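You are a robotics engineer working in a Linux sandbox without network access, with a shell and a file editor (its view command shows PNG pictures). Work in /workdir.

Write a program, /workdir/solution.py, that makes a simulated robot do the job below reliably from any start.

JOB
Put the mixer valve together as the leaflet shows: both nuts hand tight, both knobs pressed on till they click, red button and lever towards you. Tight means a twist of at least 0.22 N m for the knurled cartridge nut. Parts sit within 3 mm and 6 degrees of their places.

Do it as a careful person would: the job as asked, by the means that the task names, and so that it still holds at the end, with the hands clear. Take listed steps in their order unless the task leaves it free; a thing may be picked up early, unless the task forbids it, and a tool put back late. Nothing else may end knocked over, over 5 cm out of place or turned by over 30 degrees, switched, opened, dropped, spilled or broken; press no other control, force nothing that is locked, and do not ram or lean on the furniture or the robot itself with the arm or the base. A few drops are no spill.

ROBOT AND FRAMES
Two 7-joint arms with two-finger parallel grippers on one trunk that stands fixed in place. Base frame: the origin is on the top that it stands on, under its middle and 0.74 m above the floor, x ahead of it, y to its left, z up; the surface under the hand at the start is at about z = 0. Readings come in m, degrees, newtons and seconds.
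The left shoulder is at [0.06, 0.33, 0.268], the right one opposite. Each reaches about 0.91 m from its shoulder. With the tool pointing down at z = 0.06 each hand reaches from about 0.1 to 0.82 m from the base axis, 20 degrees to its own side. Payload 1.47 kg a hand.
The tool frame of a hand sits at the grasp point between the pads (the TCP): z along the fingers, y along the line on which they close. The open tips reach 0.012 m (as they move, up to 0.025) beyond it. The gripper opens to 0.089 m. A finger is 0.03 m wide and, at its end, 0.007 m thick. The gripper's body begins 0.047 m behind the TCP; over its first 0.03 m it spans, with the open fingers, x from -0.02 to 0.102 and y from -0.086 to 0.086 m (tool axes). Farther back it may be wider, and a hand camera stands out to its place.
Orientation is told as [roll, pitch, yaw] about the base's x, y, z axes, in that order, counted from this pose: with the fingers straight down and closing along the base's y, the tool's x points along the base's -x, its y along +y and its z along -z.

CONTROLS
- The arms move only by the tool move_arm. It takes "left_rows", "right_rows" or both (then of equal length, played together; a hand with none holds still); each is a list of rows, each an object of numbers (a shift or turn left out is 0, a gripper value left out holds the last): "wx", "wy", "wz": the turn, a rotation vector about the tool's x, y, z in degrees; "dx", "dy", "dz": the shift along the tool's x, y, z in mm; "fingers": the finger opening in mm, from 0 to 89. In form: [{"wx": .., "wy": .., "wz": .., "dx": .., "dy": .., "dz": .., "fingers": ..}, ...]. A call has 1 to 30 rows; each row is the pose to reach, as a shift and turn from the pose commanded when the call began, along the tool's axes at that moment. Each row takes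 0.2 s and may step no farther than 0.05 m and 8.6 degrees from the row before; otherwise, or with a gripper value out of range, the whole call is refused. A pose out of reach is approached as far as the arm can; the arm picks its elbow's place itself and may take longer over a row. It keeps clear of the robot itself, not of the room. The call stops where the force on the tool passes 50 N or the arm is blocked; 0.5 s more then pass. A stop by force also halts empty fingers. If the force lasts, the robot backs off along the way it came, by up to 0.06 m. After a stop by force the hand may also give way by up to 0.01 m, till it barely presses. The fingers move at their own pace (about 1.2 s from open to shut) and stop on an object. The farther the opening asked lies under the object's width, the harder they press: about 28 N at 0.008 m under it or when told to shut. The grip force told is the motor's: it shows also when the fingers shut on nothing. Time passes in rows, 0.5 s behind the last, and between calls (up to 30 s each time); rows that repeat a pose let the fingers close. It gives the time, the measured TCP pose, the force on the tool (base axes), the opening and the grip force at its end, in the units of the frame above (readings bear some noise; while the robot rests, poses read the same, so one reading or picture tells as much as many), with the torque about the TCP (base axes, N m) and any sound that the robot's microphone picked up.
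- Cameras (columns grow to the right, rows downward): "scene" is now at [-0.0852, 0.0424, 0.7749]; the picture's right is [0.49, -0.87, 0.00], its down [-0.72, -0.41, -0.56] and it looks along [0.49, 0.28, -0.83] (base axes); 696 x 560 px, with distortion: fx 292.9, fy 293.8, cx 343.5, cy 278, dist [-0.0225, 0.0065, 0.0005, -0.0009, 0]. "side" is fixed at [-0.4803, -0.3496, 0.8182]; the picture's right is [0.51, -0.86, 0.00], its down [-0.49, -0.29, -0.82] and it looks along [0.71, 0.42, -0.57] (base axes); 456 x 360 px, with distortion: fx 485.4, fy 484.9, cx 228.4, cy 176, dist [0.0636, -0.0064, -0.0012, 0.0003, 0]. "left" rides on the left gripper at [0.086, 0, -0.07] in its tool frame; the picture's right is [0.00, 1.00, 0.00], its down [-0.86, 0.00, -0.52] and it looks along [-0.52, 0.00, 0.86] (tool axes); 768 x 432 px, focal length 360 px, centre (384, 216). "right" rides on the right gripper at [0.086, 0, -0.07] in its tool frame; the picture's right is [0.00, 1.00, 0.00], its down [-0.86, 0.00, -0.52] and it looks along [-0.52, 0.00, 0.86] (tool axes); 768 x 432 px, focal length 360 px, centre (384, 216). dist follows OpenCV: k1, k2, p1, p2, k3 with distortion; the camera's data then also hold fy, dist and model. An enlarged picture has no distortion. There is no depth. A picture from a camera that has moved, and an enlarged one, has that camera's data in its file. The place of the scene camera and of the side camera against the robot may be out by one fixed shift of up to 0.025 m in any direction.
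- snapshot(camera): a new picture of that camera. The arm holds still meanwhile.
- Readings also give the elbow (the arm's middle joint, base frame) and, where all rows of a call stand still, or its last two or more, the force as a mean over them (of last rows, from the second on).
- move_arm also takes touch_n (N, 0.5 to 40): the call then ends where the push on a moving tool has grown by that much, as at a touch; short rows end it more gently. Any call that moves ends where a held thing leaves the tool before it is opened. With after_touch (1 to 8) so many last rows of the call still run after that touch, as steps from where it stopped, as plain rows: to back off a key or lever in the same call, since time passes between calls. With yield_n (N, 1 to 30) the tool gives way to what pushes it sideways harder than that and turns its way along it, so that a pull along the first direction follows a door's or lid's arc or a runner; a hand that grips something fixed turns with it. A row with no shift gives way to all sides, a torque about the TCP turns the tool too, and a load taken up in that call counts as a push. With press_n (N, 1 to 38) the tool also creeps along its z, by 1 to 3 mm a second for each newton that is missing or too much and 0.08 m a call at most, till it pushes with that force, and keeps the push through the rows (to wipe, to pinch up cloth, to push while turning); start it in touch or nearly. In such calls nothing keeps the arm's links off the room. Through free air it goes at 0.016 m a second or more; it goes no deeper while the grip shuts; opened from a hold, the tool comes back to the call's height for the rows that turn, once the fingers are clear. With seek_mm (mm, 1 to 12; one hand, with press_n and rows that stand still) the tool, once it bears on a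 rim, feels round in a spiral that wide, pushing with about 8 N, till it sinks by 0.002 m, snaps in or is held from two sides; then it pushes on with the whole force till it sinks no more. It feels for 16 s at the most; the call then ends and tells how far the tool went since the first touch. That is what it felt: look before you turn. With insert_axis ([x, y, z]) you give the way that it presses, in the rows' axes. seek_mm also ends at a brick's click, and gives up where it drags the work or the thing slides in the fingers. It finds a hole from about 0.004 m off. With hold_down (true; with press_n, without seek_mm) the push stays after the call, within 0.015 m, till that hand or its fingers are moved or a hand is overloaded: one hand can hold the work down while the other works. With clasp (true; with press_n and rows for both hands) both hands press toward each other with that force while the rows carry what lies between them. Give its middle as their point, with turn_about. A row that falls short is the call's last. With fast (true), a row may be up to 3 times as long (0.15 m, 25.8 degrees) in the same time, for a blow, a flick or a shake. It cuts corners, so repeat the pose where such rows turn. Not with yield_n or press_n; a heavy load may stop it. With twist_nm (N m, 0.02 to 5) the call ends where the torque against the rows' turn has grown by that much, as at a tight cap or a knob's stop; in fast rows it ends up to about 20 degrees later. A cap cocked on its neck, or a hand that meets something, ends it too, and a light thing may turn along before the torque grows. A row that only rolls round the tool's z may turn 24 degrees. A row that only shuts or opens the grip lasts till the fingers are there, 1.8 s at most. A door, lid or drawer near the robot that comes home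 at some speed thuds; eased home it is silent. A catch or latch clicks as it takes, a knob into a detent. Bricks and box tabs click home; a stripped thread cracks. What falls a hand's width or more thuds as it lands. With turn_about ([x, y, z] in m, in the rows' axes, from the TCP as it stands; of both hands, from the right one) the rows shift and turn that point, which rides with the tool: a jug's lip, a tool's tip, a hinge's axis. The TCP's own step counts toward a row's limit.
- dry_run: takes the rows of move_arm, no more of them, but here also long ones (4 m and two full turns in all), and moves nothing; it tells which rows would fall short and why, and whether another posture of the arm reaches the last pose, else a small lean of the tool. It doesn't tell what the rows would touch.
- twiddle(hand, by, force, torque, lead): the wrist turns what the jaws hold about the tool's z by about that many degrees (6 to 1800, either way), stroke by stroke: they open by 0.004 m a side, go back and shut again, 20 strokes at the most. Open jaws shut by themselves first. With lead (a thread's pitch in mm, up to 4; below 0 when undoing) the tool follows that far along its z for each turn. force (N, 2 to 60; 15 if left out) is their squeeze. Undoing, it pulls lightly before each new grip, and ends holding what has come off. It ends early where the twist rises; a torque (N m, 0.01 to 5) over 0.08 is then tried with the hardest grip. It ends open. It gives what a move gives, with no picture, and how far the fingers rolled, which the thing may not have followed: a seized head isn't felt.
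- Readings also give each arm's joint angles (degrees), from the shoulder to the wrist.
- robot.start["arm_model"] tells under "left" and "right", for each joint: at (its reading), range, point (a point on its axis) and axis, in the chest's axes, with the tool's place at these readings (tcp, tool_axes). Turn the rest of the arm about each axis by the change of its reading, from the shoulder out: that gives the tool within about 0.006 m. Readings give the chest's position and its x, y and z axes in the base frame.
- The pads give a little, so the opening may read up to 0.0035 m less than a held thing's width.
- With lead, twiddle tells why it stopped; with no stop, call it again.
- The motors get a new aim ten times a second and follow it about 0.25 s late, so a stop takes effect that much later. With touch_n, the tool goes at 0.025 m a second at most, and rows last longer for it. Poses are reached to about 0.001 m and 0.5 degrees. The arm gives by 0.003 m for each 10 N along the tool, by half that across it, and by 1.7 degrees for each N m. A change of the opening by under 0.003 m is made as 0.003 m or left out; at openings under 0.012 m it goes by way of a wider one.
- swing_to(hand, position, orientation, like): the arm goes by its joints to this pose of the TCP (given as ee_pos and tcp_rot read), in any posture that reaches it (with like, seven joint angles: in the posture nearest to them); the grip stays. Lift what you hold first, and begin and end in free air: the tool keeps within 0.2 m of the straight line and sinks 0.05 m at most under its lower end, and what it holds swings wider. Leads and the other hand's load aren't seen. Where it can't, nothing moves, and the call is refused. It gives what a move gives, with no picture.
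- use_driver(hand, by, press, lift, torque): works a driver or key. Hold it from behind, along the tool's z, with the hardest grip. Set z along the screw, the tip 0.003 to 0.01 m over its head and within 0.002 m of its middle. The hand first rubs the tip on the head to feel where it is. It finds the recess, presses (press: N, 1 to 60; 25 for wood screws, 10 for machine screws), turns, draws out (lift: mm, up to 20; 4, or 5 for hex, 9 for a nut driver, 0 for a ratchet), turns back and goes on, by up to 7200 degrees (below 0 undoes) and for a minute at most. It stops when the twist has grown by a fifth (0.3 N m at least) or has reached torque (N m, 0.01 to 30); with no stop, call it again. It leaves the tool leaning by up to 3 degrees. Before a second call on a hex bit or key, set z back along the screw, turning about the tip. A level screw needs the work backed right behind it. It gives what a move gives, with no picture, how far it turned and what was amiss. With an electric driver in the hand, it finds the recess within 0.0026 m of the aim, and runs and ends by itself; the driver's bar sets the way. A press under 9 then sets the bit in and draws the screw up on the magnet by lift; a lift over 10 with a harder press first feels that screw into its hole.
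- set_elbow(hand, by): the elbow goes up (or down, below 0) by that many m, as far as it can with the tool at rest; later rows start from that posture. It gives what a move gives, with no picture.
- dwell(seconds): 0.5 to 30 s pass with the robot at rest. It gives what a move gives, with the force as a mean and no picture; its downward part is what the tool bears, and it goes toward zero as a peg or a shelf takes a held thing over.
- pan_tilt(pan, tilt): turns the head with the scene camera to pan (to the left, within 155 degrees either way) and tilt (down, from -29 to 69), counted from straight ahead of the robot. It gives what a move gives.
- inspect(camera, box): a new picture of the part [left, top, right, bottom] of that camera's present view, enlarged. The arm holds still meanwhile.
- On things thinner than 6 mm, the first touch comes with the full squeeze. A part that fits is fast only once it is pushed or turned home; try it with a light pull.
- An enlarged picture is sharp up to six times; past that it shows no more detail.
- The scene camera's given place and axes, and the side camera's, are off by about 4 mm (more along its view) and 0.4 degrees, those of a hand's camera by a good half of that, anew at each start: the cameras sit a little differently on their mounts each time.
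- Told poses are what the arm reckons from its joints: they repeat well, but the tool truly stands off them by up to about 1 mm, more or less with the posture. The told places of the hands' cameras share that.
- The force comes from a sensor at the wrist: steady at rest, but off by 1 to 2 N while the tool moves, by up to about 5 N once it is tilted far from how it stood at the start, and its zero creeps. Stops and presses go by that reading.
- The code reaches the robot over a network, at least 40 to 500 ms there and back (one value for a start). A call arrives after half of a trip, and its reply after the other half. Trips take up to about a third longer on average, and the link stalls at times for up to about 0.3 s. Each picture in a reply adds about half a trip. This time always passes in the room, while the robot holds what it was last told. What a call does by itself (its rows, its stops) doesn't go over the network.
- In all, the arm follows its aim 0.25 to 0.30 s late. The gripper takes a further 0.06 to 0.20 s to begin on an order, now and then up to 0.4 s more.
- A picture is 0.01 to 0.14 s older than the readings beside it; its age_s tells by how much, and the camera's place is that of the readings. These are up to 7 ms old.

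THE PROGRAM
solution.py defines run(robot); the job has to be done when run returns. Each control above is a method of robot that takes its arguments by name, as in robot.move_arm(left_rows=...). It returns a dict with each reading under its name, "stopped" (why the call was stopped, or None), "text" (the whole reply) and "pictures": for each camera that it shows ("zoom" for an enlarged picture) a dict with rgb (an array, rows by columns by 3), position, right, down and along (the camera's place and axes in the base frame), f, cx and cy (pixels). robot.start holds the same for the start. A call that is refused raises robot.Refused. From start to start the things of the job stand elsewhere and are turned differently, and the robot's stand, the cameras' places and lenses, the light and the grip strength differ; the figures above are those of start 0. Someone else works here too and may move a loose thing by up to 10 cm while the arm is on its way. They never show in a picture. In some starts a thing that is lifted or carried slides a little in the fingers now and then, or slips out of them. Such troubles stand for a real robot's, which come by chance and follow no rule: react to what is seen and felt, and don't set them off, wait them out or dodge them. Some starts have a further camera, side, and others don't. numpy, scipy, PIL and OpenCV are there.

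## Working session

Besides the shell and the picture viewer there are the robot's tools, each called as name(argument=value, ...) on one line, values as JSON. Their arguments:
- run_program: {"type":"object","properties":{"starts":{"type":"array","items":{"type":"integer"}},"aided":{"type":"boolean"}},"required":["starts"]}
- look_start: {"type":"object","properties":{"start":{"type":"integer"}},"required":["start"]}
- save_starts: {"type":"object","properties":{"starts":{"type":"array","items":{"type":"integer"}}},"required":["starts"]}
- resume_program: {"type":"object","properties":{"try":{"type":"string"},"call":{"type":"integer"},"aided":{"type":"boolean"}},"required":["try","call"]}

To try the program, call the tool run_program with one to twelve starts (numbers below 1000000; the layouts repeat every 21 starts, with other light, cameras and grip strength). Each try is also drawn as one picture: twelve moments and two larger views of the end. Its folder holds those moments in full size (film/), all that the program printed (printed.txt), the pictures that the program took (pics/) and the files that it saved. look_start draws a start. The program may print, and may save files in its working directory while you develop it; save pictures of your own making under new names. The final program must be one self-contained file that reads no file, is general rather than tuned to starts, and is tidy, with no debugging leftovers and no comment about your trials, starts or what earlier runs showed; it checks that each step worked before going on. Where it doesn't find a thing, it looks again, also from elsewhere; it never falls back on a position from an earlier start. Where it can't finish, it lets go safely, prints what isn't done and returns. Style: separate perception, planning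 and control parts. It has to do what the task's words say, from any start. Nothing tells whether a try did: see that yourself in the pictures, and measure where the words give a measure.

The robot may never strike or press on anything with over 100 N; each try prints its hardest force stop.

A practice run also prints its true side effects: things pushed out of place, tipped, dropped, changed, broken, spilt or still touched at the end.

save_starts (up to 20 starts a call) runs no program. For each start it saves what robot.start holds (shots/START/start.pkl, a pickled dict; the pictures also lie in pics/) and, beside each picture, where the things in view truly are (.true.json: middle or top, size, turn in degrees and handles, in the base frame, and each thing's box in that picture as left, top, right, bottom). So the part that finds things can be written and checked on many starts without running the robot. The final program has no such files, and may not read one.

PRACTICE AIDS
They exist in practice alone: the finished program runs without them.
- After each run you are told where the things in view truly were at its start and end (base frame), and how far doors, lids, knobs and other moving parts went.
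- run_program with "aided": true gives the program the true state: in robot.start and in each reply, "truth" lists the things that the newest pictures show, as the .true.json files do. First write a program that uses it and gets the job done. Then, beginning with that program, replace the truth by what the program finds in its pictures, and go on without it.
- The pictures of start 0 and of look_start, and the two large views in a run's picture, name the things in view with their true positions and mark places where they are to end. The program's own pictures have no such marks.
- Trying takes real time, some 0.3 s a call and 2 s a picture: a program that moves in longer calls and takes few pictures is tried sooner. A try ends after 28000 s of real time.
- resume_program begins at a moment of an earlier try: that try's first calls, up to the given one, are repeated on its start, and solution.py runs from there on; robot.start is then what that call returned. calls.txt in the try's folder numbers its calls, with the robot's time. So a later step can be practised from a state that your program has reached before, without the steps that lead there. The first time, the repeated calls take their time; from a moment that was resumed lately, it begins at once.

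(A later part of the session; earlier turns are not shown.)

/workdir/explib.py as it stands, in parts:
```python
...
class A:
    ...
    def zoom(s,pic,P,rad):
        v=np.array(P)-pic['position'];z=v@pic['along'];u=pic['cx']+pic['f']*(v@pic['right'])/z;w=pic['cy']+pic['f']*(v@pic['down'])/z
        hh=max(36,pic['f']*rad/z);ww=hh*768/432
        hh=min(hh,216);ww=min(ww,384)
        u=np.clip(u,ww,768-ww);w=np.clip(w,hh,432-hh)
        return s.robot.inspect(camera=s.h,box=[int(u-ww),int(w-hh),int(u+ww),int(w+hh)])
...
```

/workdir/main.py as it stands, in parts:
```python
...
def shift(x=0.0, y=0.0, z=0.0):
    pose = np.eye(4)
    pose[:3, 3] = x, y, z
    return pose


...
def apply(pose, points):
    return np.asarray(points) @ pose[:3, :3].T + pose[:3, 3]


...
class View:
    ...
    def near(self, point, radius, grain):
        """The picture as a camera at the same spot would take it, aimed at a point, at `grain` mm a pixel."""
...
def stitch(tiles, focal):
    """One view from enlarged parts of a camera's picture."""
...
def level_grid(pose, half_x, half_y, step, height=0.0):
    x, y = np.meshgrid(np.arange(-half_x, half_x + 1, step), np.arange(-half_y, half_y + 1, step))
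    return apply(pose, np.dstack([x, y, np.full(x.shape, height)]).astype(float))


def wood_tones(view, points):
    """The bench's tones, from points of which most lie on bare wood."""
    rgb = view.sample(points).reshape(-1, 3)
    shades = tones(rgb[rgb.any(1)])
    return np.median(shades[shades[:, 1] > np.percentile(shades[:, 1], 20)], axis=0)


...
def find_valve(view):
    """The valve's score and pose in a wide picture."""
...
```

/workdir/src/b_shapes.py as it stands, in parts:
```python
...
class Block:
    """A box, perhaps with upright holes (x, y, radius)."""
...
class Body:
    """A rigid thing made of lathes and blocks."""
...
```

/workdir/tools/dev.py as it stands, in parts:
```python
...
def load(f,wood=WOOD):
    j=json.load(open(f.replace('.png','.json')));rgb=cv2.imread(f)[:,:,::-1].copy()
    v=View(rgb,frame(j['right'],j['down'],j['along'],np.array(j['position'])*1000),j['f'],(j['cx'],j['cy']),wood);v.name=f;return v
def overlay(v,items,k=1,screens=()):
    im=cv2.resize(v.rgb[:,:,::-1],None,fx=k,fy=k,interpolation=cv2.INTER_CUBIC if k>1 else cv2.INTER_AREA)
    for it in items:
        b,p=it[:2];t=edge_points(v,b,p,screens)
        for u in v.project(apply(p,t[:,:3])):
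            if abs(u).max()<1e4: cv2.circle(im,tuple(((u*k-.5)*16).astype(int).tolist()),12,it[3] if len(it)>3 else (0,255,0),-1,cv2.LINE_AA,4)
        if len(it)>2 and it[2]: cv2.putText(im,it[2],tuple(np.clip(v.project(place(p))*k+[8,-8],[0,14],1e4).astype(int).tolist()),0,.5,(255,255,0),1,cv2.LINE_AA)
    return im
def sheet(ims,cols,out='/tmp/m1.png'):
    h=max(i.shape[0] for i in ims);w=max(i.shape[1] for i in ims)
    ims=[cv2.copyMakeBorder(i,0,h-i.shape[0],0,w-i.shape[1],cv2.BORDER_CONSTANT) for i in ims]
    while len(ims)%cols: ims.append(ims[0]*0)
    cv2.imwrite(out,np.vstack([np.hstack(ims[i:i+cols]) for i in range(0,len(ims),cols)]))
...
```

```bash
cd /workdir; cat src/e_kin.py tools/dev.py; cat /tmp/t2.py; cat solution.py; ls runs
```

```text
# =============================================================================
# Planning: the arms' kinematics and the room they take up
# =============================================================================

# Balls that fill the right arm with all joints at zero: link, centre from the base, radius.
LINK_BALLS = np.array([
    (1, 0, 0, 200, 50), (1, 0, 0, 265, 56), (1, 0, 45, 268, 54),
    (2, 0, 88, 268, 55), (2, 0, 85, 330, 52), (2, 0, 60, 385, 55), (2, 0, 15, 430, 54),
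    (3, 0, 0, 490, 48), (3, 25, 0, 530, 50), (3, 52, 0, 561, 52),
    (4, 52, -40, 561, 48), (4, 52, -75, 561, 50), (4, 25, -78, 625, 50), (4, 0, -70, 680, 50),
    (4, -20, -30, 700, 50), (4, -25, 0, 725, 48),
    (5, -25, 0, 775, 44), (5, -25, -35, 820, 48), (5, -25, -65, 860, 44), (5, -25, -65, 903, 44),
    (6, -25, -10, 903, 44), (6, -65, 0, 900, 44), (6, -101, 0, 890, 46), (6, -101, 0, 930, 46),
    (6, -101, 0, 975, 44)], float)
JOINT_MARGIN = 6.0


def hand_balls(opening):
    """Balls that fill the gripper, in the tool frame: centre and radius."""
    tip, pad = finger_reach(opening), opening / 2
    balls = [(0, 0, -132, 45), (0, 18, -98, 40), (0, -18, -98, 40), (0, 25, -70, 24), (0, -25, -70, 24),
             (0, 0, -70, 24), (-50, 0, -100, 32), (86, 0, -72, 26), (55, 0, -92, 16)]
    for side in (-1, 1):
        balls += [(x, side * (pad + 3.5), tip - back, 3.5) for x in (-11.5, 0, 11.5) for back in (3.5, 11)]
        balls += [(x, side * (pad + 6), tip - back, 6.5) for x in (-9, 9) for back in (21, 32)]
        balls += [(x, side * (pad + 12), tip - 46, 12) for x in (-5, 5)]
        balls += [(0, side * (pad + 22), tip - 64, 19), (0, side * (pad + 22), tip - 88, 20)]
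    return np.array(balls, float)


def carried(poses, balls):
    """Balls at each of several poses."""
    centres = balls[:, :3] @ np.swapaxes(poses[..., :3, :3], -1, -2) + poses[..., None, :3, 3]
    return np.concatenate([centres, np.broadcast_to(balls[:, 3:], centres.shape[:-1] + (1,))], axis=-1)


class Kinematics:
    """One arm's joints. All methods work on stacks of joint angles or poses."""

    def __init__(self, start, hand):
        model = start["arm_model"][hand]
        chest = frame(*start["chest axes"], 1000 * np.array(start["chest position"]))
        self.side = 1 if hand == "right" else -1
        self.limits = np.array(model["range"])
        self.points, self.axes = np.zeros((2, 7, 3))
        unwound = chest
        for k, (point, axis, angle) in enumerate(zip(1000 * np.array(model["point"]), model["axis"], model["at"])):
            axis = np.array(axis) / norm(axis)
            self.points[k], self.axes[k] = apply(unwound, point), unwound[:3, :3] @ axis
            unwound = unwound @ shift(*point) @ turn(*(-angle * axis)) @ shift(*-point)
        self.tool = unwound @ frame(*model["tool_axes"], 1000 * np.array(model["tcp"]))
        self.base = self.points[0] * [1, 1, 0]

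    def links(self, angles):
        """How each link is moved from where it is with all joints at zero."""
        joints = np.zeros((len(angles), 7, 4, 4))
        turns = Rotation.from_rotvec((np.radians(angles)[..., None] * self.axes).reshape(-1, 3))
        joints[..., :3, :3] = turns.as_matrix().reshape(-1, 7, 3, 3)
        joints[..., :3, 3] = self.points - (joints[..., :3, :3] @ self.points[..., None])[..., 0]
        joints[..., 3, 3] = 1
        for k in range(1, 7):
            joints[:, k] = joints[:, k - 1] @ joints[:, k]
        return joints

    def poses(self, angles):
        return self.links(np.atleast_2d(angles))[:, 6] @ self.tool

    def link_balls(self, angles):
        links = self.links(np.atleast_2d(angles))[:, LINK_BALLS[:, 0].astype(int) - 1]
        centres = np.c_[LINK_BALLS[:, 1:4] * [1, self.side, 1] + self.base, np.ones(len(LINK_BALLS))]
        balls = (links @ centres[..., None])[..., 0]
        balls[..., 3] = LINK_BALLS[:, 4]
        return balls

    def solve(self, poses, seeds, still=None):
        """Joint angles near the seeds for the poses, NaN where there are none; one joint may be kept still."""
        angles = np.array(seeds, float)
        for _ in range(30):
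            links = self.links(angles)
            tools = links[:, 6] @ self.tool
            twist = Rotation.from_matrix(poses[:, :3, :3] @ np.swapaxes(tools[:, :3, :3], 1, 2)).as_rotvec()
            miss = np.c_[poses[:, :3, 3] - tools[:, :3, 3], 300 * twist]
            if abs(miss).max() < 0.05:
                break
            axes = (links[..., :3, :3] @ self.axes[..., None])[..., 0]
            points = (links[..., :3, :3] @ self.points[..., None])[..., 0] + links[..., :3, 3]
            rates = np.concatenate([np.cross(axes, tools[:, None, :3, 3] - points), 300 * axes], axis=2)
            if still is not None:
                rates[:, still] = 0
            step = np.degrees(rates @ np.linalg.solve(np.swapaxes(rates, 1, 2) @ rates + 20 * np.eye(6), miss[..., None]))
            angles += step[..., 0] / np.maximum(1, abs(step).max(1) / 25)
        angles[:, 6] = wrap(angles[:, 6])
        angles[abs(miss).max(1) > 0.5] = 0
        return np.where(abs(miss).max(1, keepdims=True) > 0.5, np.nan, angles)

import sys,json,glob,pickle,time,os
sys.path.insert(0,'/workdir')
src=''.join(open(f).read()+'\n' for f in sorted(glob.glob('/workdir/src/[a-z]_*.py'))).rstrip()+'\n'
if not os.path.exists('/workdir/main.py') or open('/workdir/main.py').read()!=src: open('/workdir/main.py','w').write(src)
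import main as M
from main import *
np.set_printoptions(precision=2,suppress=True,linewidth=220)
WOOD=np.array([.27,.42,4.95])
def load(f,wood=WOOD):
    j=json.load(open(f.replace('.png','.json')));rgb=cv2.imread(f)[:,:,::-1].copy()
    v=View(rgb,frame(j['right'],j['down'],j['along'],np.array(j['position'])*1000),j['f'],(j['cx'],j['cy']),wood);v.name=f;return v
def overlay(v,items,k=1,screens=()):
    im=cv2.resize(v.rgb[:,:,::-1],None,fx=k,fy=k,interpolation=cv2.INTER_CUBIC if k>1 else cv2.INTER_AREA)
    for it in items:
        b,p=it[:2];t=edge_points(v,b,p,screens)
        for u in v.project(apply(p,t[:,:3])):
            if abs(u).max()<1e4: cv2.circle(im,tuple(((u*k-.5)*16).astype(int).tolist()),12,it[3] if len(it)>3 else (0,255,0),-1,cv2.LINE_AA,4)
        if len(it)>2 and it[2]: cv2.putText(im,it[2],tuple(np.clip(v.project(place(p))*k+[8,-8],[0,14],1e4).astype(int).tolist()),0,.5,(255,255,0),1,cv2.LINE_AA)
    return im
def sheet(ims,cols,out='/tmp/m1.png'):
    h=max(i.shape[0] for i in ims);w=max(i.shape[1] for i in ims)
    ims=[cv2.copyMakeBorder(i,0,h-i.shape[0],0,w-i.shape[1],cv2.BORDER_CONSTANT) for i in ims]
    while len(ims)%cols: ims.append(ims[0]*0)
    cv2.imwrite(out,np.vstack([np.hstack(ims[i:i+cols]) for i in range(0,len(ims),cols)]))
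def truth(n):
    T={}
    for f in glob.glob(f'/workdir/shots/{n%21}/pics/*.true.json'):
        for t in json.load(open(f))['things']: T[(t['name'],tuple(t['centre']))]=t
    return list(T.values())
import sys;sys.path.insert(0,'/workdir/tools')
from dev import *
ims=[]
for n in (1,6,11,17):
    T=[load(f) for f in sorted(glob.glob(f'/workdir/runs/013_start{n}/pics/*zoom.png'))]
    t=time.time()
    v=stitch(T,T[4].focal);v.wood=wood_tones(v,level_grid(shift(230),150,250,5));print(n,v.wood)
    s,V=find_valve(v);t1=time.time();s2,L=find_leaflet(v,V);W=find_wall(v,V,L);t2=time.time()
    tl=[t for t in truth(n) if t['name']=='leaflet'][0]
    print(' valve',round(s,2),as_six(V),'leaf',round(s2,2),as_six(L),tl['centre'],tl['yaw'],'wall',as_six(inv(V)@W),t1-t,t2-t1)
    g=level_grid(V@shift(y=-50),500,330,2.5)
    loc=apply(inv(V),g)
    al=~((abs(loc[...,0])<140)&(abs(loc[...,1])<55))&(apply(inv(L),g)[...,1]<-96)|(abs(apply(inv(L),g)[...,0])>260)&~((abs(loc[...,0])<140)&(abs(loc[...,1])<55))
    P=find_parts(v,KINDS,g,al,.2);print(' t',time.time()-t2)
    for p in P:
        d=min((norm(np.array(t['centre'][:2])*1000-p.middle[:2]),t['name']) for t in truth(n))
        print('   %-30s %.2f %s'%(p.kind.name,p.score,'OK %.0f'%d[0] if p.kind.name in d[1] and d[0]<35 else 'x  %.0f %s'%d))
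    im=overlay(v,[(VALVE,V),(LEAFLET,L)]+[(p.kind.body,p.pose,'%s %.2f'%(p.kind.name.split()[-1][:3],p.score)) for p in P])
    a,b=v.project(apply(W,[[-500,0,0],[500,0,0]])).astype(int);cv2.line(im,tuple(a.tolist()),tuple(b.tolist()),(255,0,255),1)
    c=v.project(place(V)).astype(int);ims.append(im[max(0,c[1]-400):c[1]+450,max(0,c[0]-480):c[0]+480])
sheet(ims,2)
import time,pickle
def run(robot):
    t=time.time()
    for j in range(3):
        for i in range(3):
            r=robot.inspect(camera='scene',box=[232*i,int(186.67*j),232*i+232,int(186.67*j)+186])
    print('wall',round(t),round(time.time()))
002_start0
003_start0
004_start0
005_start0
006_start0
007_start0
008_start0
009_start0
010_start0
011_start0
012_start0
013_start1
013_start11
013_start17
013_start6
```

View /workdir/start0/pics/000_scene.png

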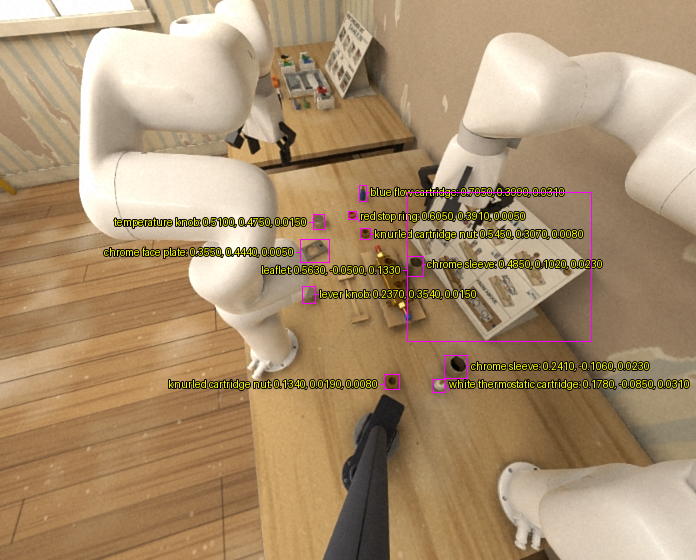

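View /workdir/start0/pics/000_side.png

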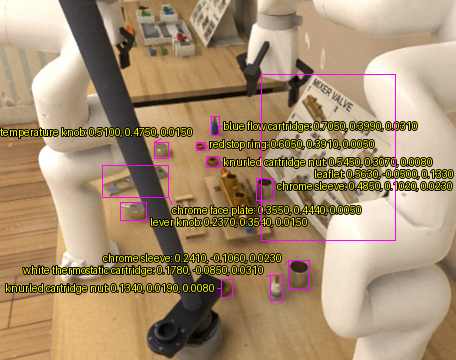

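```bash
cd /workdir; cat explib.py; ls shots/0 shots/0/pics; python3 -c "
import json
print(json.dumps(json.load(open('shots/0/pics/000_scene.true.json')))[:3500])
import pickle
s=pickle.load(open('shots/0/start.pkl','rb'))
print(s.keys())
print({k:(v if k!='rgb' else v.shape) for k,v in s['pictures']['scene'].items()})
"; nproc; free -m
```

```text
import numpy as np, time, pickle, os
from scipy.spatial.transform import Rotation as Ro
R0=np.diag([-1.,1,-1])
def rot(rpy): return Ro.from_euler('xyz',rpy,degrees=True).as_matrix()@R0
class A:
    def __init__(s,robot,hand):
        s.robot=robot;s.h=hand;s.sync(robot.start)
    def sync(s,r):
        s.p=np.array(r[s.h+'_ee_pos']);s.R=rot(r[s.h+'_tcp_rot']);s.r=r
    def rows(s,p,R,f=None,step=0.04,ast=8,hold=0):
        d=s.R.T@(np.array(p)-s.p)*1000;w=np.degrees(Ro.from_matrix(s.R.T@R).as_rotvec())
        n=int(max(1,np.ceil(np.linalg.norm(d)/1000/step),np.ceil(np.linalg.norm(w)/ast)))
        rows=[]
        for k in list(range(1,n+1))+[n]*hold:
            a=k/n
            row=dict(zip(('dx','dy','dz','wx','wy','wz'),map(float,np.r_[d*a,w*a])))
            if f is not None: row['fingers']=f
            rows.append(row)
        return rows
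    def go(s,p,R=None,f=None,step=0.04,ast=8,hold=0,**kw):
        if R is None:R=s.R
        elif np.ndim(R)==0:R=rot([0,0,R])
        elif np.ndim(R)==1:R=rot(R)
        rows=s.rows(p,R,f,step,ast,hold)
        t=time.time()
        r=s.robot.move_arm(**{s.h+'_rows':rows},**kw)
        s.r=r
        if r['stopped'] or np.linalg.norm(np.array(r[s.h+'_ee_pos'])-p)>0.012 or Ro.from_matrix(rot(r[s.h+'_tcp_rot']).T@R).magnitude()>0.05: s.sync(r)
        else: s.p=np.array(p,float);s.R=R
        s.dt=time.time()-t
        return r
    def brief(s,tag=''):
        r=s.r;h=s.h
        print(tag,r['time'],r[h+'_ee_pos'],r[h+'_tcp_rot'],'F',r[h+'_contact_force'],'M',r[h+'_moment'],'w',r[h+'_width'],r[h+'_gripper_force'],r['stopped'],[l for l in r['text'].split('\n') if not l.startswith(('left','right','chest','head','time'))])
    def zoom(s,pic,P,rad):
        v=np.array(P)-pic['position'];z=v@pic['along'];u=pic['cx']+pic['f']*(v@pic['right'])/z;w=pic['cy']+pic['f']*(v@pic['down'])/z
        hh=max(36,pic['f']*rad/z);ww=hh*768/432
        hh=min(hh,216);ww=min(ww,384)
        u=np.clip(u,ww,768-ww);w=np.clip(w,hh,432-hh)
        return s.robot.inspect(camera=s.h,box=[int(u-ww),int(w-hh),int(u+ww),int(w+hh)])
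    def pic(s):
        return s.robot.snapshot(camera=s.h)['pictures'][s.h]
    def fake(s):
        p=np.array(s.r[s.h+'_ee_pos']);R=rot(s.r[s.h+'_tcp_rot'])
        return dict(position=p+R@[0.086,0,-0.07],right=R@[0,1,0],down=R@[-0.856,0,-0.517],along=R@[-0.517,0,0.856],f=360,cx=384,cy=216)
    def look(s,P,rad): return s.zoom(s.fake(),P,rad)
class K:
    def __init__(s,start,hand):
        m=start['arm_model'][hand];s.at=np.array(m['at']);s.pt=np.array(m['point'])+start['chest position'];s.ax=np.array(m['axis']);s.ax/=np.linalg.norm(s.ax,axis=1)[:,None]
        s.T=np.eye(4);s.T[:3,:3]=np.array(m['tool_axes']).T;s.T[:3,3]=np.array(m['tcp'])+start['chest position'];s.sg=1 if hand=='right' else -1
    def fk(s,q):
        M=np.eye(4);P=[];Ax=[]
        for i in range(7):
            P.append(M[:3,:3]@s.pt[i]+M[:3,3]);Ax.append(M[:3,:3]@s.ax[i])
            J=np.eye(4);J[:3,:3]=Ro.from_rotvec(s.ax[i]*np.radians(q[i]-s.at[i])).as_matrix();J[:3,3]=s.pt[i]-J[:3,:3]@s.pt[i];M=M@J
        return M@s.T,np.array(P),np.array(Ax)
    def ik(s,p,R,q3=0):
        az=np.degrees(np.arctan2(p[1]-s.pt[0][1],p[0]-s.pt[0][0]));yaw=np.degrees(np.arctan2(-R[1,0],-R[0,0]))
        q=np.array([s.sg*az-q3,0,q3,120,0,60,s.sg*((az-yaw)%360-180)])
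        for _ in range(60):
            M,P,Ax=s.fk(q);e=np.r_[p-M[:3,3],.3*Ro.from_matrix(R@M[:3,:3].T).as_rotvec()]
            J=np.c_[np.cross(Ax,M[:3,3]-P),.3*Ax].T;J[:,2]=0
            q=q+np.clip(np.degrees(J.T@np.linalg.solve(J@J.T+1e-5*np.eye(6),e)),-15,15)
            if np.linalg.norm(e)<1e-5:break
        return q
def swing(a,k,p,R,q3=0):
    if np.ndim(R)==0:R=rot([0,0,R])
    q=k.ik(np.array(p),R,q3)
    try:
        r=a.robot.swing_to(hand=a.h,position=list(p),orientation=Ro.from_matrix(R@R0).as_euler('xyz',degrees=True).tolist(),like=q.tolist())
    except Exception as e:
        print('refused',q.round(),e);return
    a.r=r;a.p=np.array(p,float);a.R=R
    return q
def jb(a,tag=''):
    r=a.r;h=a.h
    print(tag,r['time'],r[h+'_ee_pos'],r[h+'_tcp_rot'],r[h+'_joint angles'],r['stopped'],[l for l in r['text'].split('\n') if not l.startswith(('left','right','chest','head','time'))])
def fine(a,p,R=None,n=2):
    if R is not None and np.ndim(R)==0:R=rot([0,0,R])
    if R is None:R=a.R
    a.go(p,R,hold=1)
    for _ in range(n):
        pm=np.array(a.r[a.h+'_ee_pos']);Rm=rot(a.r[a.h+'_tcp_rot'])
        if np.linalg.norm(pm-p)<0.00015 and Ro.from_matrix(R@Rm.T).magnitude()<0.002:break
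        a.go(a.p+np.array(p)-pm,R@Rm.T@a.R,hold=1)
def grip(a,f): a.go(a.p,a.R,f=f)
def B(a,tag=''):
    r=a.r;h=a.h
    print(tag,r['time'],(np.array(r[h+'_ee_pos'])*1000).round(1),r[h+'_tcp_rot'],'F',r[h+'_contact_force'],'M',r[h+'_moment'],'w',r[h+'_width'],r[h+'_gripper_force'],r['stopped'],[l for l in r['text'].split('\n') if not l.startswith(('left','right','chest','head','time','stopped'))])
def bore(s): return np.array([0.3953,0.1406,0])+s*0.042*np.array([np.cos(np.radians(-135.2)),np.sin(np.radians(-135.2)),0])
Z=np.array([0,0,1.])
def tr(r,*names):
    for t in r.get('truth',[]):
        if any(n in t['name'] for n in names) and np.hypot(t['centre'][0]-.395,t['centre'][1]-.14)<.07: print('   ',t['name'],t['centre'],t['yaw'],t['tilt'],t['foot_top_z'])
shots/0:
pics
start.pkl

shots/0/pics:
000_left.json
000_left.png
000_left.true.json
000_right.json
000_right.png
000_right.true.json
000_scene.json
000_scene.png
000_scene.true.json
000_side.json
000_side.png
000_side.true.json
{"time_s": 0.0, "things": [{"name": "white thermostatic cartridge", "centre": [0.178, -0.085, 0.031], "size": [0.024, 0.024, 0.063], "yaw": 144.0, "tilt": 0, "foot_top_z": [0.0, 0.063], "box": [432, 379, 445, 392]}, {"name": "chrome sleeve", "centre": [0.485, 0.102, 0.023], "size": [0.042, 0.042, 0.045], "yaw": -135.0, "tilt": 0, "foot_top_z": [0.0, 0.045], "box": [407, 256, 423, 276]}, {"name": "blue flow cartridge", "centre": [0.705, 0.399, 0.031], "size": [0.024, 0.024, 0.063], "yaw": 117.0, "tilt": 0, "foot_top_z": [0.0, 0.063], "box": [359, 185, 366, 201]}, {"name": "chrome sleeve", "centre": [0.241, -0.106, 0.023], "size": [0.042, 0.042, 0.045], "yaw": -159.0, "tilt": 0, "foot_top_z": [0.0, 0.045], "box": [444, 355, 467, 378]}, {"name": "red stop ring", "centre": [0.605, 0.391, 0.005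], "size": [0.03, 0.03, 0.009], "yaw": -111.0, "tilt": 0, "foot_top_z": [0.0, 0.009], "box": [348, 211, 356, 219]}, {"name": "chrome face plate", "centre": [0.355, 0.444, 0.005], "size": [0.176, 0.056, 0.009], "yaw": -26.0, "tilt": 0, "foot_top_z": [0.0, 0.009], "box": [300, 239, 329, 262]}, {"name": "knurled cartridge nut", "centre": [0.545, 0.307, 0.008], "size": [0.036, 0.036, 0.016], "yaw": -95.0, "tilt": 0, "foot_top_z": [0.0, 0.016], "box": [360, 228, 370, 239]}, {"name": "temperature knob", "centre": [0.51, 0.475, 0.015], "size": [0.042, 0.047, 0.03], "yaw": 154.0, "tilt": 0, "foot_top_z": [0.0, 0.031], "box": [313, 214, 324, 229]}, {"name": "knurled cartridge nut", "centre": [0.134, 0.019, 0.008], "size": [0.036, 0.036, 0.016], "yaw": 37.0, "tilt": 0, "foot_top_z": [0.0, 0.016], "box": [384, 374, 399, 389]}, {"name": "lever knob", "centre": [0.237, 0.354, 0.015], "size": [0.042, 0.069, 0.029], "yaw": -168.0, "tilt": 0, "foot_top_z": [0.0, 0.029], "box": [302, 286, 315, 303]}, {"name": "leaflet", "centre": [0.563, -0.05, 0.133], "size": [0.42, 0.193, 0.265], "yaw": -127.0, "tilt": 0, "foot_top_z": [0.0, 0.265], "box": [407, 192, 591, 341]}]}
dict_keys(['stopped', 'text', 'time', 'left_ee_pos', 'left_tcp_rot', 'left_contact_force', 'left_moment', 'left_width', 'left_gripper_force', 'left_joint angles', 'left_elbow', 'right_ee_pos', 'right_tcp_rot', 'right_contact_force', 'right_moment', 'right_width', 'right_gripper_force', 'right_joint angles', 'right_elbow', 'chest position', 'chest axes', 'head pan, tilt', 'pictures', 'arm_model'])
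{'position': array([-0.0852,  0.0424,  0.7749]), 'right': array([ 0.4934, -0.8698,  0.    ]), 'down': array([-0.7194, -0.408 , -0.5622]), 'along': array([ 0.489 ,  0.2773, -0.827 ]), 'f': 292.9, 'cx': 343.5, 'cy': 278.0, 'fy': 293.8, 'dist': array([-0.0225,  0.0065,  0.0005, -0.0009,  0.    ]), 'model': 'radial', 'age_s': 0.033, 'rgb': (560, 696, 3)}
2
               total        used        free      shared  buff/cache   available
Mem:            3984         304        3704          13         192        3680
Swap:              0           0           0
```

```bash
cd /workdir; python3 -c "
import pickle,numpy as np
v=pickle.load(open('valves.pkl','rb'))
print(type(v)); print(v)
"; cat runs/011_start0/calls.txt | head -60; cat runs/009_start0/printed.txt | cut -c1-420 | grep -i -n "twid\|roll" | head
```

```text
<class 'dict'>
{0: (array([[ 7.10470727e-01, -7.03726755e-01,  0.00000000e+00,
         1.52497237e+03],
       [ 7.03726755e-01,  7.10470727e-01,  0.00000000e+00,
         1.15586559e+03],
       [ 0.00000000e+00,  0.00000000e+00,  1.00000000e+00,
         0.00000000e+00],
       [ 0.00000000e+00,  0.00000000e+00,  0.00000000e+00,
         1.00000000e+00]]), [('white thermostatic cartridge', array([-1830.21475465,    66.30181701,    31.        ])), ('chrome sleeve', array([-1480.50333824,   -16.88427096,    23.        ])), ('blue flow cartridge', array([-1115.19293197,    39.30564874,    31.        ])), ('chrome sleeve', array([-1800.23336071,     7.04714616,    23.        ])), ('red stop ring', array([-1191.8698187 ,   103.99455846,     5.        ])), ('chrome face plate', array([-1332.18998239,   317.58119583,     5.        ])), ('knurled cartridge nut', array([-1293.61110977,    86.53862273,     8.        ])), ('temperature knob', array([-1200.25149031,   230.52814128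,    15.        ])), ('knurled cartridge nut', array([-1788.28788407,   171.15474985,     8.        ])), ('lever knob', array([-1479.36093615,   336.67858755,    15.        ])), ('leaflet', array([-1532.05308836,  -179.76650837,   133.        ]))]), 1: (array([[   0.70902626,    0.70518208,    0.        ,  369.70290534],
       [  -0.70518208,    0.70902626,   -0.        , -185.92697564],
       [  -0.        ,    0.        ,    1.        ,    0.        ],
       [   0.        ,    0.        ,    0.        ,    1.        ]]), [('white thermostatic cartridge', array([ 308.10210426, -168.97109252,   31.        ])), ('chrome sleeve', array([-224.06478806,  -63.57944811,   23.        ])), ('blue flow cartridge', array([-318.36143593, -155.95445664,   31.        ])), ('chrome sleeve', array([339.84897644,  64.28871136,  23.        ])), ('red stop ring', array([-305.97524462,  238.57891617,    5.        ])), ('chrome face plate', array([  10.91076795, -244.53106617,    5.        ])), ('knurled cartridge nut', array([-126.79748907,   81.11358057,    8.        ])), ('temperature knob', array([-220.82334655, -171.77599638,   15.        ])), ('knurled cartridge nut', array([ 108.12040432, -121.05116256,    8.        ])), ('lever knob', array([222.3082291 ,   5.21102764,  15.        ])), ('leaflet', array([-23.12588874, 240.63849801, 133.        ]))]), 2: (array([[ 7.05406413e-01, -7.08803070e-01,  0.00000000e+00,
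         1.51150899e+03],
       [ 7.08803070e-01,  7.05406413e-01,  0.00000000e+00,
         1.11977620e+03],
       [ 0.00000000e+00,  0.00000000e+00,  1.00000000e+00,
         0.00000000e+00],
       [ 0.00000000e+00,  0.00000000e+00,  0.00000000e+00,
         1.00000000e+00]]), [('white thermostatic cartridge', array([-1491.43846021,    23.19224751,    31.        ])), ('chrome sleeve', array([-1364.29777152,   259.76833523,    23.        ])), ('blue flow cartridge', array([-1306.18041455,    21.33307605,    31.        ])), ('chrome sleeve', array([-1692.67969078,   141.76276289,    23.        ])), ('red stop ring', array([-1691.70255186,   254.19071849,     5.        ])), ('chrome face plate', array([-1469.43050038,   354.06631676,     5.        ])), ('knurled cartridge nut', array([-1239.64803237,    48.04341338,     8.        ])), ('temperature knob', array([-1260.65397858,   134.36114171,    15.        ])), ('knurled cartridge nut', array([-1382.16390449,   181.3221671 ,     8.        ])), ('lever knob', array([-1590.03571526,   188.892523  ,    15.        ])), ('leaflet', array([-1499.63609943,  -151.44394207,   133.        ]))]), 3: (array([[ -0.70494607,   0.70926091,   0.        , 403.07662235],
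       [ -0.70926091,  -0.70494607,  -0.        , 146.44545245],
       [ -0.        ,   0.        ,   1.        ,   0.        ],
       [  0.        ,   0.        ,   0.        ,   1.        ]]), [('white thermostatic cartridge', array([228.16946604,  36.33436824,  31.        ])), ('chrome sleeve', array([-272.33467475,   78.8738212 ,   23.        ])), ('blue flow cartridge', array([-346.60264432, -159.90278715,   31.        ])), ('chrome sleeve', array([298.32588808,  86.32513185,  23.        ])), ('red stop ring', array([-190.60676486, -250.18171932,    5.        ])), ('chrome face plate', array([ 122.00201502, -228.50798552,    5.        ])), ('knurled cartridge nut', array([-205.45540919,  -18.20431145,    8.        ])), ('temperature knob', array([ -3.44818232, -92.36009539,  15.        ])), ('knurled cartridge nut', array([ -33.59958626, -240.76121681,    8.        ])), ('lever knob', array([ 274.17381225, -181.59589613,   15.        ])), ('leaflet', array([  0.20004972, 176.33060114, 133.        ]))]), 4: (array([[ -0.70538086,   0.7088285 ,   0.        , 376.48475766],
       [ -0.7088285 ,  -0.70538086,  -0.        , 102.01507838],
       [ -0.        ,   0.        ,   1.        ,   0.        ],
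       [  0.        ,   0.        ,   0.        ,   1.        ]]), [('white thermostatic cartridge', array([292.53683206,  60.47319485,  31.        ])), ('chrome sleeve', array([-254.75529496,   64.63585137,   23.        ])), ('blue flow cartridge', array([42.23211828, 65.32605573, 31.        ])), ('chrome sleeve', array([ 188.14942199, -120.99930615,   23.        ])), ('red stop ring', array([-3.42594867e+02, -2.04025325e-01,  5.00000000e+00])), ('chrome face plate', array([   8.36900349, -192.68613286,   11.        ])), ('knurled cartridge nut', array([-135.03361701, -135.06071802,    8.        ])), ('temperature knob', array([-221.32107382, -143.33566797,   15.        ])), ('knurled cartridge nut', array([329.88409349,   7.34898132,   8.        ])), ('lever knob', array([ 161.03121386, -222.75687485,   15.        ])), ('leaflet', array([-24.51704242, 240.14467472, 133.        ]))]), 5: (array([[ -0.70563995,   0.70857058,   0.        , 261.61280163],
       [ -0.70857058,  -0.70563995,  -0.        ,  68.52812705],
       [ -0.        ,   0.        ,   1.        ,   0.        ],
       [  0.        ,   0.        ,   0.        ,   1.        ]]), [('white thermostatic cartridge', array([-43.92123282, -86.9431781 ,  31.        ])), ('chrome sleeve', array([-152.52531076,   53.2893226 ,   23.        ])), ('blue flow cartridge', array([ 117.24601576, -112.73305958,   31.        ])), ('chrome sleeve', array([336.13571197,  77.02547354,  23.        ])), ('red stop ring', array([-228.148941  ,   71.12374297,    5.        ])), ('chrome face plate', array([-141.677597  , -171.59359606,    5.        ])), ('knurled cartridge nut', array([-211.38942017,  -30.73458247,    8.        ])), ('temperature knob', array([-255.45853575, -140.9521539 ,   15.        ])), ('knurled cartridge nut',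 array([18.62933044, 69.90524247,  8.        ])), ('lever knob', array([119.05586157,  78.18243077,  15.        ])), ('leaflet', array([-43.25011815, 236.91103232, 133.        ]))]), 6: (array([[ -0.70290567,   0.71128308,   0.        , 402.05945811],
       [ -0.71128308,  -0.70290567,  -0.        , 129.37126728],
       [ -0.        ,   0.        ,   1.        ,   0.        ],
       [  0.        ,   0.        ,   0.        ,   1.        ]]), [('white thermostatic cartridge', array([206.00750201, -11.60665501,  31.        ])), ('chrome sleeve', array([-153.64882069,  -85.84498435,   23.        ])), ('blue flow cartridge', array([ -94.38693183, -108.82385573,   31.        ])), ('chrome sleeve', array([ 320.6649    , -113.40390982,   23.        ])), ('red stop ring', array([-260.99312702,  -62.58128091,    5.        ])), ('chrome face plate', array([ -19.51949935, -242.91288419,    5.        ])), ('knurled cartridge nut', array([-204.05697083,   -0.69207249,    8.        ])), ('temperature knob', array([-198.22588434, -210.03389447,   15.        ])), ('knurled cartridge nut', array([295.79671857, 105.24323412,   8.        ])), ('lever knob', array([ 114.58628394, -165.21707421,   15.        ])), ('leaflet', array([-52.9466158 , 202.06310155, 133.        ]))]), 7: (array([[ -0.7015089 ,   0.71266069,   0.        , 408.29684934],
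       [ -0.71266069,  -0.7015089 ,  -0.        , 148.00781365],
       [ -0.        ,   0.        ,   1.        ,   0.        ],
       [  0.        ,   0.        ,   0.        ,   1.        ]]), [('white thermostatic cartridge', array([  56.42163062, -225.51625994,   31.        ])), ('chrome sleeve', array([-246.29671612,   34.9729002 ,   23.        ])), ('blue flow cartridge', array([-231.42321636, -231.02480469,   31.        ])), ('chrome sleeve', array([ 164.51081432, -238.38981294,   23.        ])), ('red stop ring', array([-74.67132027, -80.93535446,   5.        ])), ('chrome face plate', array([-108.44622069, -239.06585785,    5.        ])), ('knurled cartridge nut', array([-182.45835233,   59.9261226 ,    8.        ])), ('temperature knob', array([-360.88906029,   30.21951632,   15.        ])), ('knurled cartridge nut', array([ 264.30561426, -137.35022711,    8.        ])), ('lever knob', array([305.28413059, -52.11079258,  15.        ])), ('leaflet', array([-38.34476829, 221.42929562, 133.        ]))]), 8: (array([[ -0.69739201,   0.71668988,   0.        , 388.71857338],
       [ -0.71668988,  -0.69739201,  -0.        , 152.03377657],
       [ -0.        ,   0.        ,   1.        ,   0.        ],
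       [  0.        ,   0.        ,   0.        ,   1.        ]]), [('white thermostatic cartridge', array([  90.59339881, -240.74493784,   31.        ])), ('chrome sleeve', array([-190.8195716 ,  -30.41010933,   23.        ])), ('blue flow cartridge', array([-232.19193744, -108.34166485,   31.        ])), ('chrome sleeve', array([66.09147562, 88.42470803, 23.        ])), ('red stop ring', array([-342.81510226,  180.28008659,    5.        ])), ('chrome face plate', array([ -59.82299269, -225.25593637,    5.        ])), ('knurled cartridge nut', array([-237.12562009,  151.96519018,    8.        ])), ('temperature knob', array([-274.27236956,   20.93802123,   15.        ])), ('knurled cartridge nut', array([361.0609916 , -61.27828006,   8.        ])), ('lever knob', array([234.10238746, -36.91616121,  15.        ])), ('leaflet', array([ 30.07262639, 247.32292231, 133.        ]))]), 9: (array([[ -0.70426544,   0.70993675,   0.        , 413.42027126],
       [ -0.70993675,  -0.70426544,  -0.        , 159.89789537],
       [ -0.        ,   0.        ,   1.        ,   0.        ],
       [  0.        ,   0.        ,   0.        ,   1.        ]]), [('white thermostatic cartridge', array([ 152.52631196, -108.46214244,   31.        ])), ('chrome sleeve', array([-208.2267101 ,   36.52839889,   23.        ])), ('blue flow cartridge', array([-272.88869068,  134.36923018,   31.        ])), ('chrome sleeve', array([252.09326733,  33.97528733,  23.        ])), ('red stop ring', array([-333.84581551,  -78.22716898,    5.        ])), ('chrome face plate', array([ -36.55608151, -179.12223357,   11.        ])), ('knurled cartridge nut', array([-201.02423572, -107.04431566,    8.        ])), ('temperature knob', array([-78.62587825,  86.21365206,  15.        ])), ('knurled cartridge nut', array([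 109.12375805, -175.46377163,    8.        ])), ('lever knob', array([322.09241676, 209.05846493,  15.        ])), ('leaflet', array([ 27.35319309, 240.64627956, 133.        ]))]), 10: (array([[ -0.70006241,   0.71408166,   0.        , 394.68772305],
       [ -0.71408166,  -0.70006241,  -0.        , 133.59047594],
       [ -0.        ,   0.        ,   1.        ,   0.        ],
       [  0.        ,   0.        ,   0.        ,   1.        ]]), [('white thermostatic cartridge', array([ 181.85566147, -150.37133121,   31.        ])), ('chrome sleeve', array([-237.0086692 ,   39.75934094,   23.        ])), ('blue flow cartridge', array([-185.24700845,  -88.74641954,   31.        ])), ('chrome sleeve', array([  40.62260433, -202.00681872,   23.        ])), ('red stop ring', array([-361.93000213,   -7.08786367,    5.        ])), ('chrome face plate', array([ -66.96449925, -212.25450841,   12.        ])), ('knurled cartridge nut', array([-247.56748243,  -98.02858111,    8.        ])), ('temperature knob', array([-318.22992829,  121.17866956,   15.        ])), ('knurled cartridge nut', array([184.90915762, -56.3517792 ,   8.        ])), ('lever knob', array([310.5165337 , -11.63280032,  15.        ])), ('leaflet', array([104.82435769, 211.03450471, 133.        ]))]), 11: (array([[-6.55459238e-04,  9.99999785e-01,  0.00000000e+00,
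         3.83845870e+02],
       [-9.99999785e-01, -6.55459238e-04, -0.00000000e+00,
         1.97761088e+02],
       [-0.00000000e+00,  0.00000000e+00,  1.00000000e+00,
         0.00000000e+00],
       [ 0.00000000e+00,  0.00000000e+00,  0.00000000e+00,
         1.00000000e+00]]), [('white thermostatic cartridge', array([ 177.88876367, -194.7293132 ,   31.        ])), ('chrome sleeve', array([-209.16817815, -107.98299461,   23.        ])), ('blue flow cartridge', array([-339.18912492,  -76.06821119,   31.        ])), ('chrome sleeve', array([362.7379683 ,  35.39189735,  23.        ])), ('red stop ring', array([-147.12165386, -178.94234089,    5.        ])), ('chrome face plate', array([  27.84553558, -128.82764626,   17.        ])), ('knurled cartridge nut', array([-255.23961333,    0.98683085,    8.        ])), ('temperature knob', array([ -10.08956579, -227.85253245,   15.        ])), ('knurled cartridge nut', array([ 301.87497239, -173.64804076,    8.        ])), ('lever knob', array([193.73669369,  37.28112431,  15.        ])), ('leaflet', array([-17.39631921, 240.14277881, 133.        ]))]), 12: (array([[ -0.70760255,   0.70661066,   0.        , 404.54167909],
       [ -0.70661066,  -0.70760255,  -0.        , 133.76026125],
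       [ -0.        ,   0.        ,   1.        ,   0.        ],
       [  0.        ,   0.        ,   0.        ,   1.        ]]), [('white thermostatic cartridge', array([169.94923407, -42.8597653 ,  31.        ])), ('chrome sleeve', array([-296.11684314,   74.90020953,   23.        ])), ('blue flow cartridge', array([-235.26004786,    9.88905304,   31.        ])), ('chrome sleeve', array([ 249.19080114, -107.85802718,   23.        ])), ('red stop ring', array([ -57.6160988, -218.3818986,    5.       ])), ('chrome face plate', array([  54.07897216, -178.70556908,   12.        ])), ('knurled cartridge nut', array([-135.46428239, -123.68416731,    8.        ])), ('temperature knob', array([-295.31203512,  -64.39929616,   15.        ])), ('knurled cartridge nut', array([237.07030362,  34.26196979,   8.        ])), ('lever knob', array([ 143.14365601, -134.8024702 ,   15.        ])), ('leaflet', array([-12.64991666, 193.18588739, 133.        ]))]), 13: (array([[ -0.70658854,   0.70762464,   0.        , 329.55123026],
       [ -0.70762464,  -0.70658854,  -0.        , 153.11796008],
       [ -0.        ,   0.        ,   1.        ,   0.        ],
       [  0.        ,   0.        ,   0.        ,   1.        ]]), [('white thermostatic cartridge', array([ 144.6325683 , -123.44894409,   31.        ])), ('chrome sleeve', array([-151.63007004, -102.72578976,   23.        ])), ('blue flow cartridge', array([-98.43699806, 115.7312932 ,  31.        ])), ('chrome sleeve', array([265.63638208,  -2.6223036 ,  23.        ])), ('red stop ring', array([ 80.31850567, -78.85408623,   5.        ])), ('chrome face plate', array([-179.30410255, -234.93451838,    5.        ])), ('knurled cartridge nut', array([  33.56140204, -199.02801544,    8.        ])), ('temperature knob', array([-294.40550764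,  -20.59677895,   15.        ])), ('knurled cartridge nut', array([ 214.6356028 , -124.20733768,    8.        ])), ('lever knob', array([175.1526409 ,  32.79933644,  15.        ])), ('leaflet', array([ 31.77111656, 252.81465063, 133.        ]))]), 14: (array([[ -0.69801574,   0.71608242,   0.        , 391.23581606],
       [ -0.71608242,  -0.69801574,  -0.        , 159.59370345],
       [ -0.        ,   0.        ,   1.        ,   0.        ],
       [  0.        ,   0.        ,   0.        ,   1.        ]]), [('white thermostatic cartridge', array([-15.68631566, 110.06399117,  31.        ])), ('chrome sleeve', array([-356.46759179,  -50.35147518,   23.        ])), ('blue flow cartridge', array([-139.59322491,  -67.97274055,   31.        ])), ('chrome sleeve', array([ 300.49185052, -105.41771855,   23.        ])), ('red stop ring', array([ -94.65580202, -148.45645333,    5.        ])), ('chrome face plate', array([ 119.67943536, -143.41601485,   11.        ])), ('knurled cartridge nut', array([-192.11359012,  -82.85935326,    8.        ])), ('temperature knob', array([-168.3136857 ,    8.76796007,   15.        ])), ('knurled cartridge nut', array([393.36086704,  78.67287265,   8.        ])), ('lever knob', array([201.40485132, 109.41190368,  15.        ])), ('leaflet', array([ 31.67862639, 274.93534182, 133.        ]))]), 15: (array([[ -0.71353126,   0.7006234 ,   0.        , 405.71133205],
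       [ -0.7006234 ,  -0.71353126,  -0.        , 129.33746882],
       [ -0.        ,   0.        ,   1.        ,   0.        ],
       [  0.        ,   0.        ,   0.        ,   1.        ]]), [('white thermostatic cartridge', array([164.23660819, -93.52153914,  31.        ])), ('chrome sleeve', array([-232.64675213,  -73.80864243,   23.        ])), ('blue flow cartridge', array([ -82.16910388, -213.15525119,   31.        ])), ('chrome sleeve', array([157.08267767,  70.46876935,  23.        ])), ('chrome face plate', array([  -9.3760077 , -286.03299231,   13.        ])), ('knurled cartridge nut', array([-169.39342963,   46.27473358,    8.        ])), ('temperature knob', array([-315.43859489,   87.3698635 ,   15.        ])), ('knurled cartridge nut', array([  86.67393694, -195.34998324,    8.        ])), ('lever knob', array([227.87716654, -15.86280277,  15.        ])), ('leaflet', array([ 33.96806546, 233.40063321, 133.        ]))]), 16: (array([[ -0.70011967,   0.71402552,   0.        , 397.61183181],
       [ -0.71402552,  -0.70011967,  -0.        , 153.87785785],
       [ -0.        ,   0.        ,   1.        ,   0.        ],
       [  0.        ,   0.        ,   0.        ,   1.        ]]), [('white thermostatic cartridge', array([165.20243047,  81.29911008,  31.        ])), ('chrome sleeve', array([ -3.29368684, -82.51498715,  23.        ])), ('blue flow cartridge', array([-68.87336362,  80.06516537,  31.        ])), ('chrome sleeve', array([255.82804835, 164.55772756,  23.        ])), ('red stop ring', array([-273.32163791,   71.46847184,    5.        ])), ('chrome face plate', array([-122.10486763, -155.59647126,    5.        ])), ('knurled cartridge nut', array([-160.33815968,  -16.62087852,    8.        ])), ('temperature knob', array([-261.98974338,    1.35008504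,   15.        ])), ('knurled cartridge nut', array([144.51925047, -80.43278556,   8.        ])), ('lever knob', array([232.1079902 , -18.35853427,  15.        ])), ('leaflet', array([-57.90842391, 260.27828947, 133.        ]))]), 17: (array([[ -0.70959924,   0.70460551,   0.        , 261.74103842],
       [ -0.70460551,  -0.70959924,  -0.        ,  82.04017155],
       [ -0.        ,   0.        ,   1.        ,   0.        ],
       [  0.        ,   0.        ,   0.        ,   1.        ]]), [('white thermostatic cartridge', array([262.72682959,  46.39435652,  31.        ])), ('chrome sleeve', array([-260.23929015,  -37.47719767,   23.        ])), ('blue flow cartridge', array([-205.73497958,  -53.54829376,   31.        ])), ('chrome sleeve', array([28.54361042, 83.04432048, 23.        ])), ('red stop ring', array([-170.15465321,   83.04980423,    5.        ])), ('chrome face plate', array([ -18.0307554 , -144.10283105,   12.        ])), ('knurled cartridge nut', array([192.97088416, -23.85596787,   8.        ])), ('temperature knob', array([-327.73111723,   52.08760165,   15.        ])), ('knurled cartridge nut', array([229.74569129, 174.97213266,   8.        ])), ('lever knob', array([ 212.03968644, -217.53709958,   15.        ])), ('leaflet', array([-65.39315002, 252.41930399, 133.        ]))]), 18: (array([[ -0.70363825,   0.71055838,   0.        , 338.61177555],
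       [ -0.71055838,  -0.70363825,  -0.        , 137.01936689],
       [ -0.        ,   0.        ,   1.        ,   0.        ],
       [  0.        ,   0.        ,   0.        ,   1.        ]]), [('white thermostatic cartridge', array([ 20.51757315, -88.90870627,  31.        ])), ('chrome sleeve', array([-290.23199883,  -11.01966009,   23.        ])), ('blue flow cartridge', array([86.31799198, 63.50620404, 31.        ])), ('chrome sleeve', array([ 132.9405305, -235.1245695,   23.       ])), ('red stop ring', array([ -41.47400905, -185.48014995,    5.        ])), ('chrome face plate', array([-178.27047526, -107.02808285,    5.        ])), ('knurled cartridge nut', array([-338.67231616,   60.6360142 ,    8.        ])), ('temperature knob', array([-74.85198309,  74.19447501,  15.        ])), ('knurled cartridge nut', array([364.07268753,  34.56956464,   8.        ])), ('lever knob', array([256.20621641, -44.09951701,  15.        ])), ('leaflet', array([ 26.42099369, 250.47772485, 133.        ]))]), 19: (array([[ -0.70151874,   0.71265101,   0.        , 405.4862595 ],
       [ -0.71265101,  -0.70151874,  -0.        , 164.45053589],
       [ -0.        ,   0.        ,   1.        ,   0.        ],
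       [  0.        ,   0.        ,   0.        ,   1.        ]]), [('white thermostatic cartridge', array([ 36.27266637, -57.58822174,  31.        ])), ('chrome sleeve', array([-173.16936107,   15.48049346,   23.        ])), ('blue flow cartridge', array([-8.59132121, 82.06929728, 31.        ])), ('chrome sleeve', array([309.61950704, -97.21781544,  23.        ])), ('red stop ring', array([-152.73607419,  -83.67837295,    5.        ])), ('chrome face plate', array([210.0819579 , -75.92752865,   5.        ])), ('knurled cartridge nut', array([-292.02641345,    7.93058617,    8.        ])), ('temperature knob', array([-141.97933002, -154.47591849,   15.        ])), ('knurled cartridge nut', array([  84.71104128, -192.32397734,    8.        ])), ('lever knob', array([312.93729599, 144.59407897,  15.        ])), ('leaflet', array([-70.19156795, 251.55796829, 133.        ]))])}
1 1.9 s swing_to
2 4.7 s swing_to
3 6.1 s move_arm
4 7.1 s move_arm
5 8.1 s move_arm
6 9.1 s move_arm
7 11.6 s move_arm
8 11.7 s inspect
9 13.1 s move_arm
10 13.2 s inspect
11 14.5 s move_arm
12 14.6 s inspect
13 16.8 s swing_to
14 17.8 s move_arm
15 18.8 s move_arm
16 19.8 s move_arm
17 19.9 s snapshot
18 20.0 s inspect
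19 22.3 s move_arm
20 22.4 s inspect
21 24.4 s move_arm
22 24.5 s inspect
23 26.1 s move_arm
24 27.1 s move_arm
25 27.2 s inspect
26 29.5 s swing_to
27 31.5 s move_arm
28 32.5 s move_arm
29 33.5 s move_arm
30 34.5 s move_arm
31 36.3 s move_arm
32 36.3 s inspect
33 37.8 s move_arm
34 37.8 s inspect
35 39.3 s move_arm
36 39.4 s inspect
37 41.0 s swing_to
38 42.0 s move_arm
39 43.0 s move_arm
40 44.0 s move_arm
41 44.0 s snapshot
42 44.1 s inspect
43 46.9 s move_arm
44 46.9 s inspect
45 48.0 s dwell
46 68.0 s twiddle
47 68.1 s inspect
48 97.9 s twiddle
49 98.0 s inspect
50 127.4 s twiddle
51 127.5 s inspect
52 141.5 s twiddle
53 142.7 s move_arm
54 146.3 s swing_to
55 149.1 s swing_to
56 150.8 s move_arm
57 153.2 s move_arm
58 153.3 s inspect
59 154.8 s move_arm
60 156.2 s move_arm
```

```bash
cd /workdir; cat > /tmp/t3.py <<'E'
import sys;sys.path.insert(0,'/workdir/tools')
from dev import *
REST=Body(Block((-72,-159,0),(-56,-111,12)),Block((76,-159,0),(92,-111,12)),Block((-56,-141,0),(76,-129,12)),spacing=4)
ims=[]
for n in (1,6,11,17):
    T=[load(f) for f in sorted(glob.glob(f'/workdir/runs/013_start{n}/pics/*zoom.png'))]
    v=stitch(T,T[4].focal);v.wood=wood_tones(v,level_grid(shift(230),150,250,5))
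    s,V=find_valve(v)
    w=v.near(apply(V,[0,-100,0]),170,0.75)
    ims.append(overlay(w,[(REST,V)]))
sheet(ims,2)
E
python3 /tmp/t3.py
```

```text
(no output)
```

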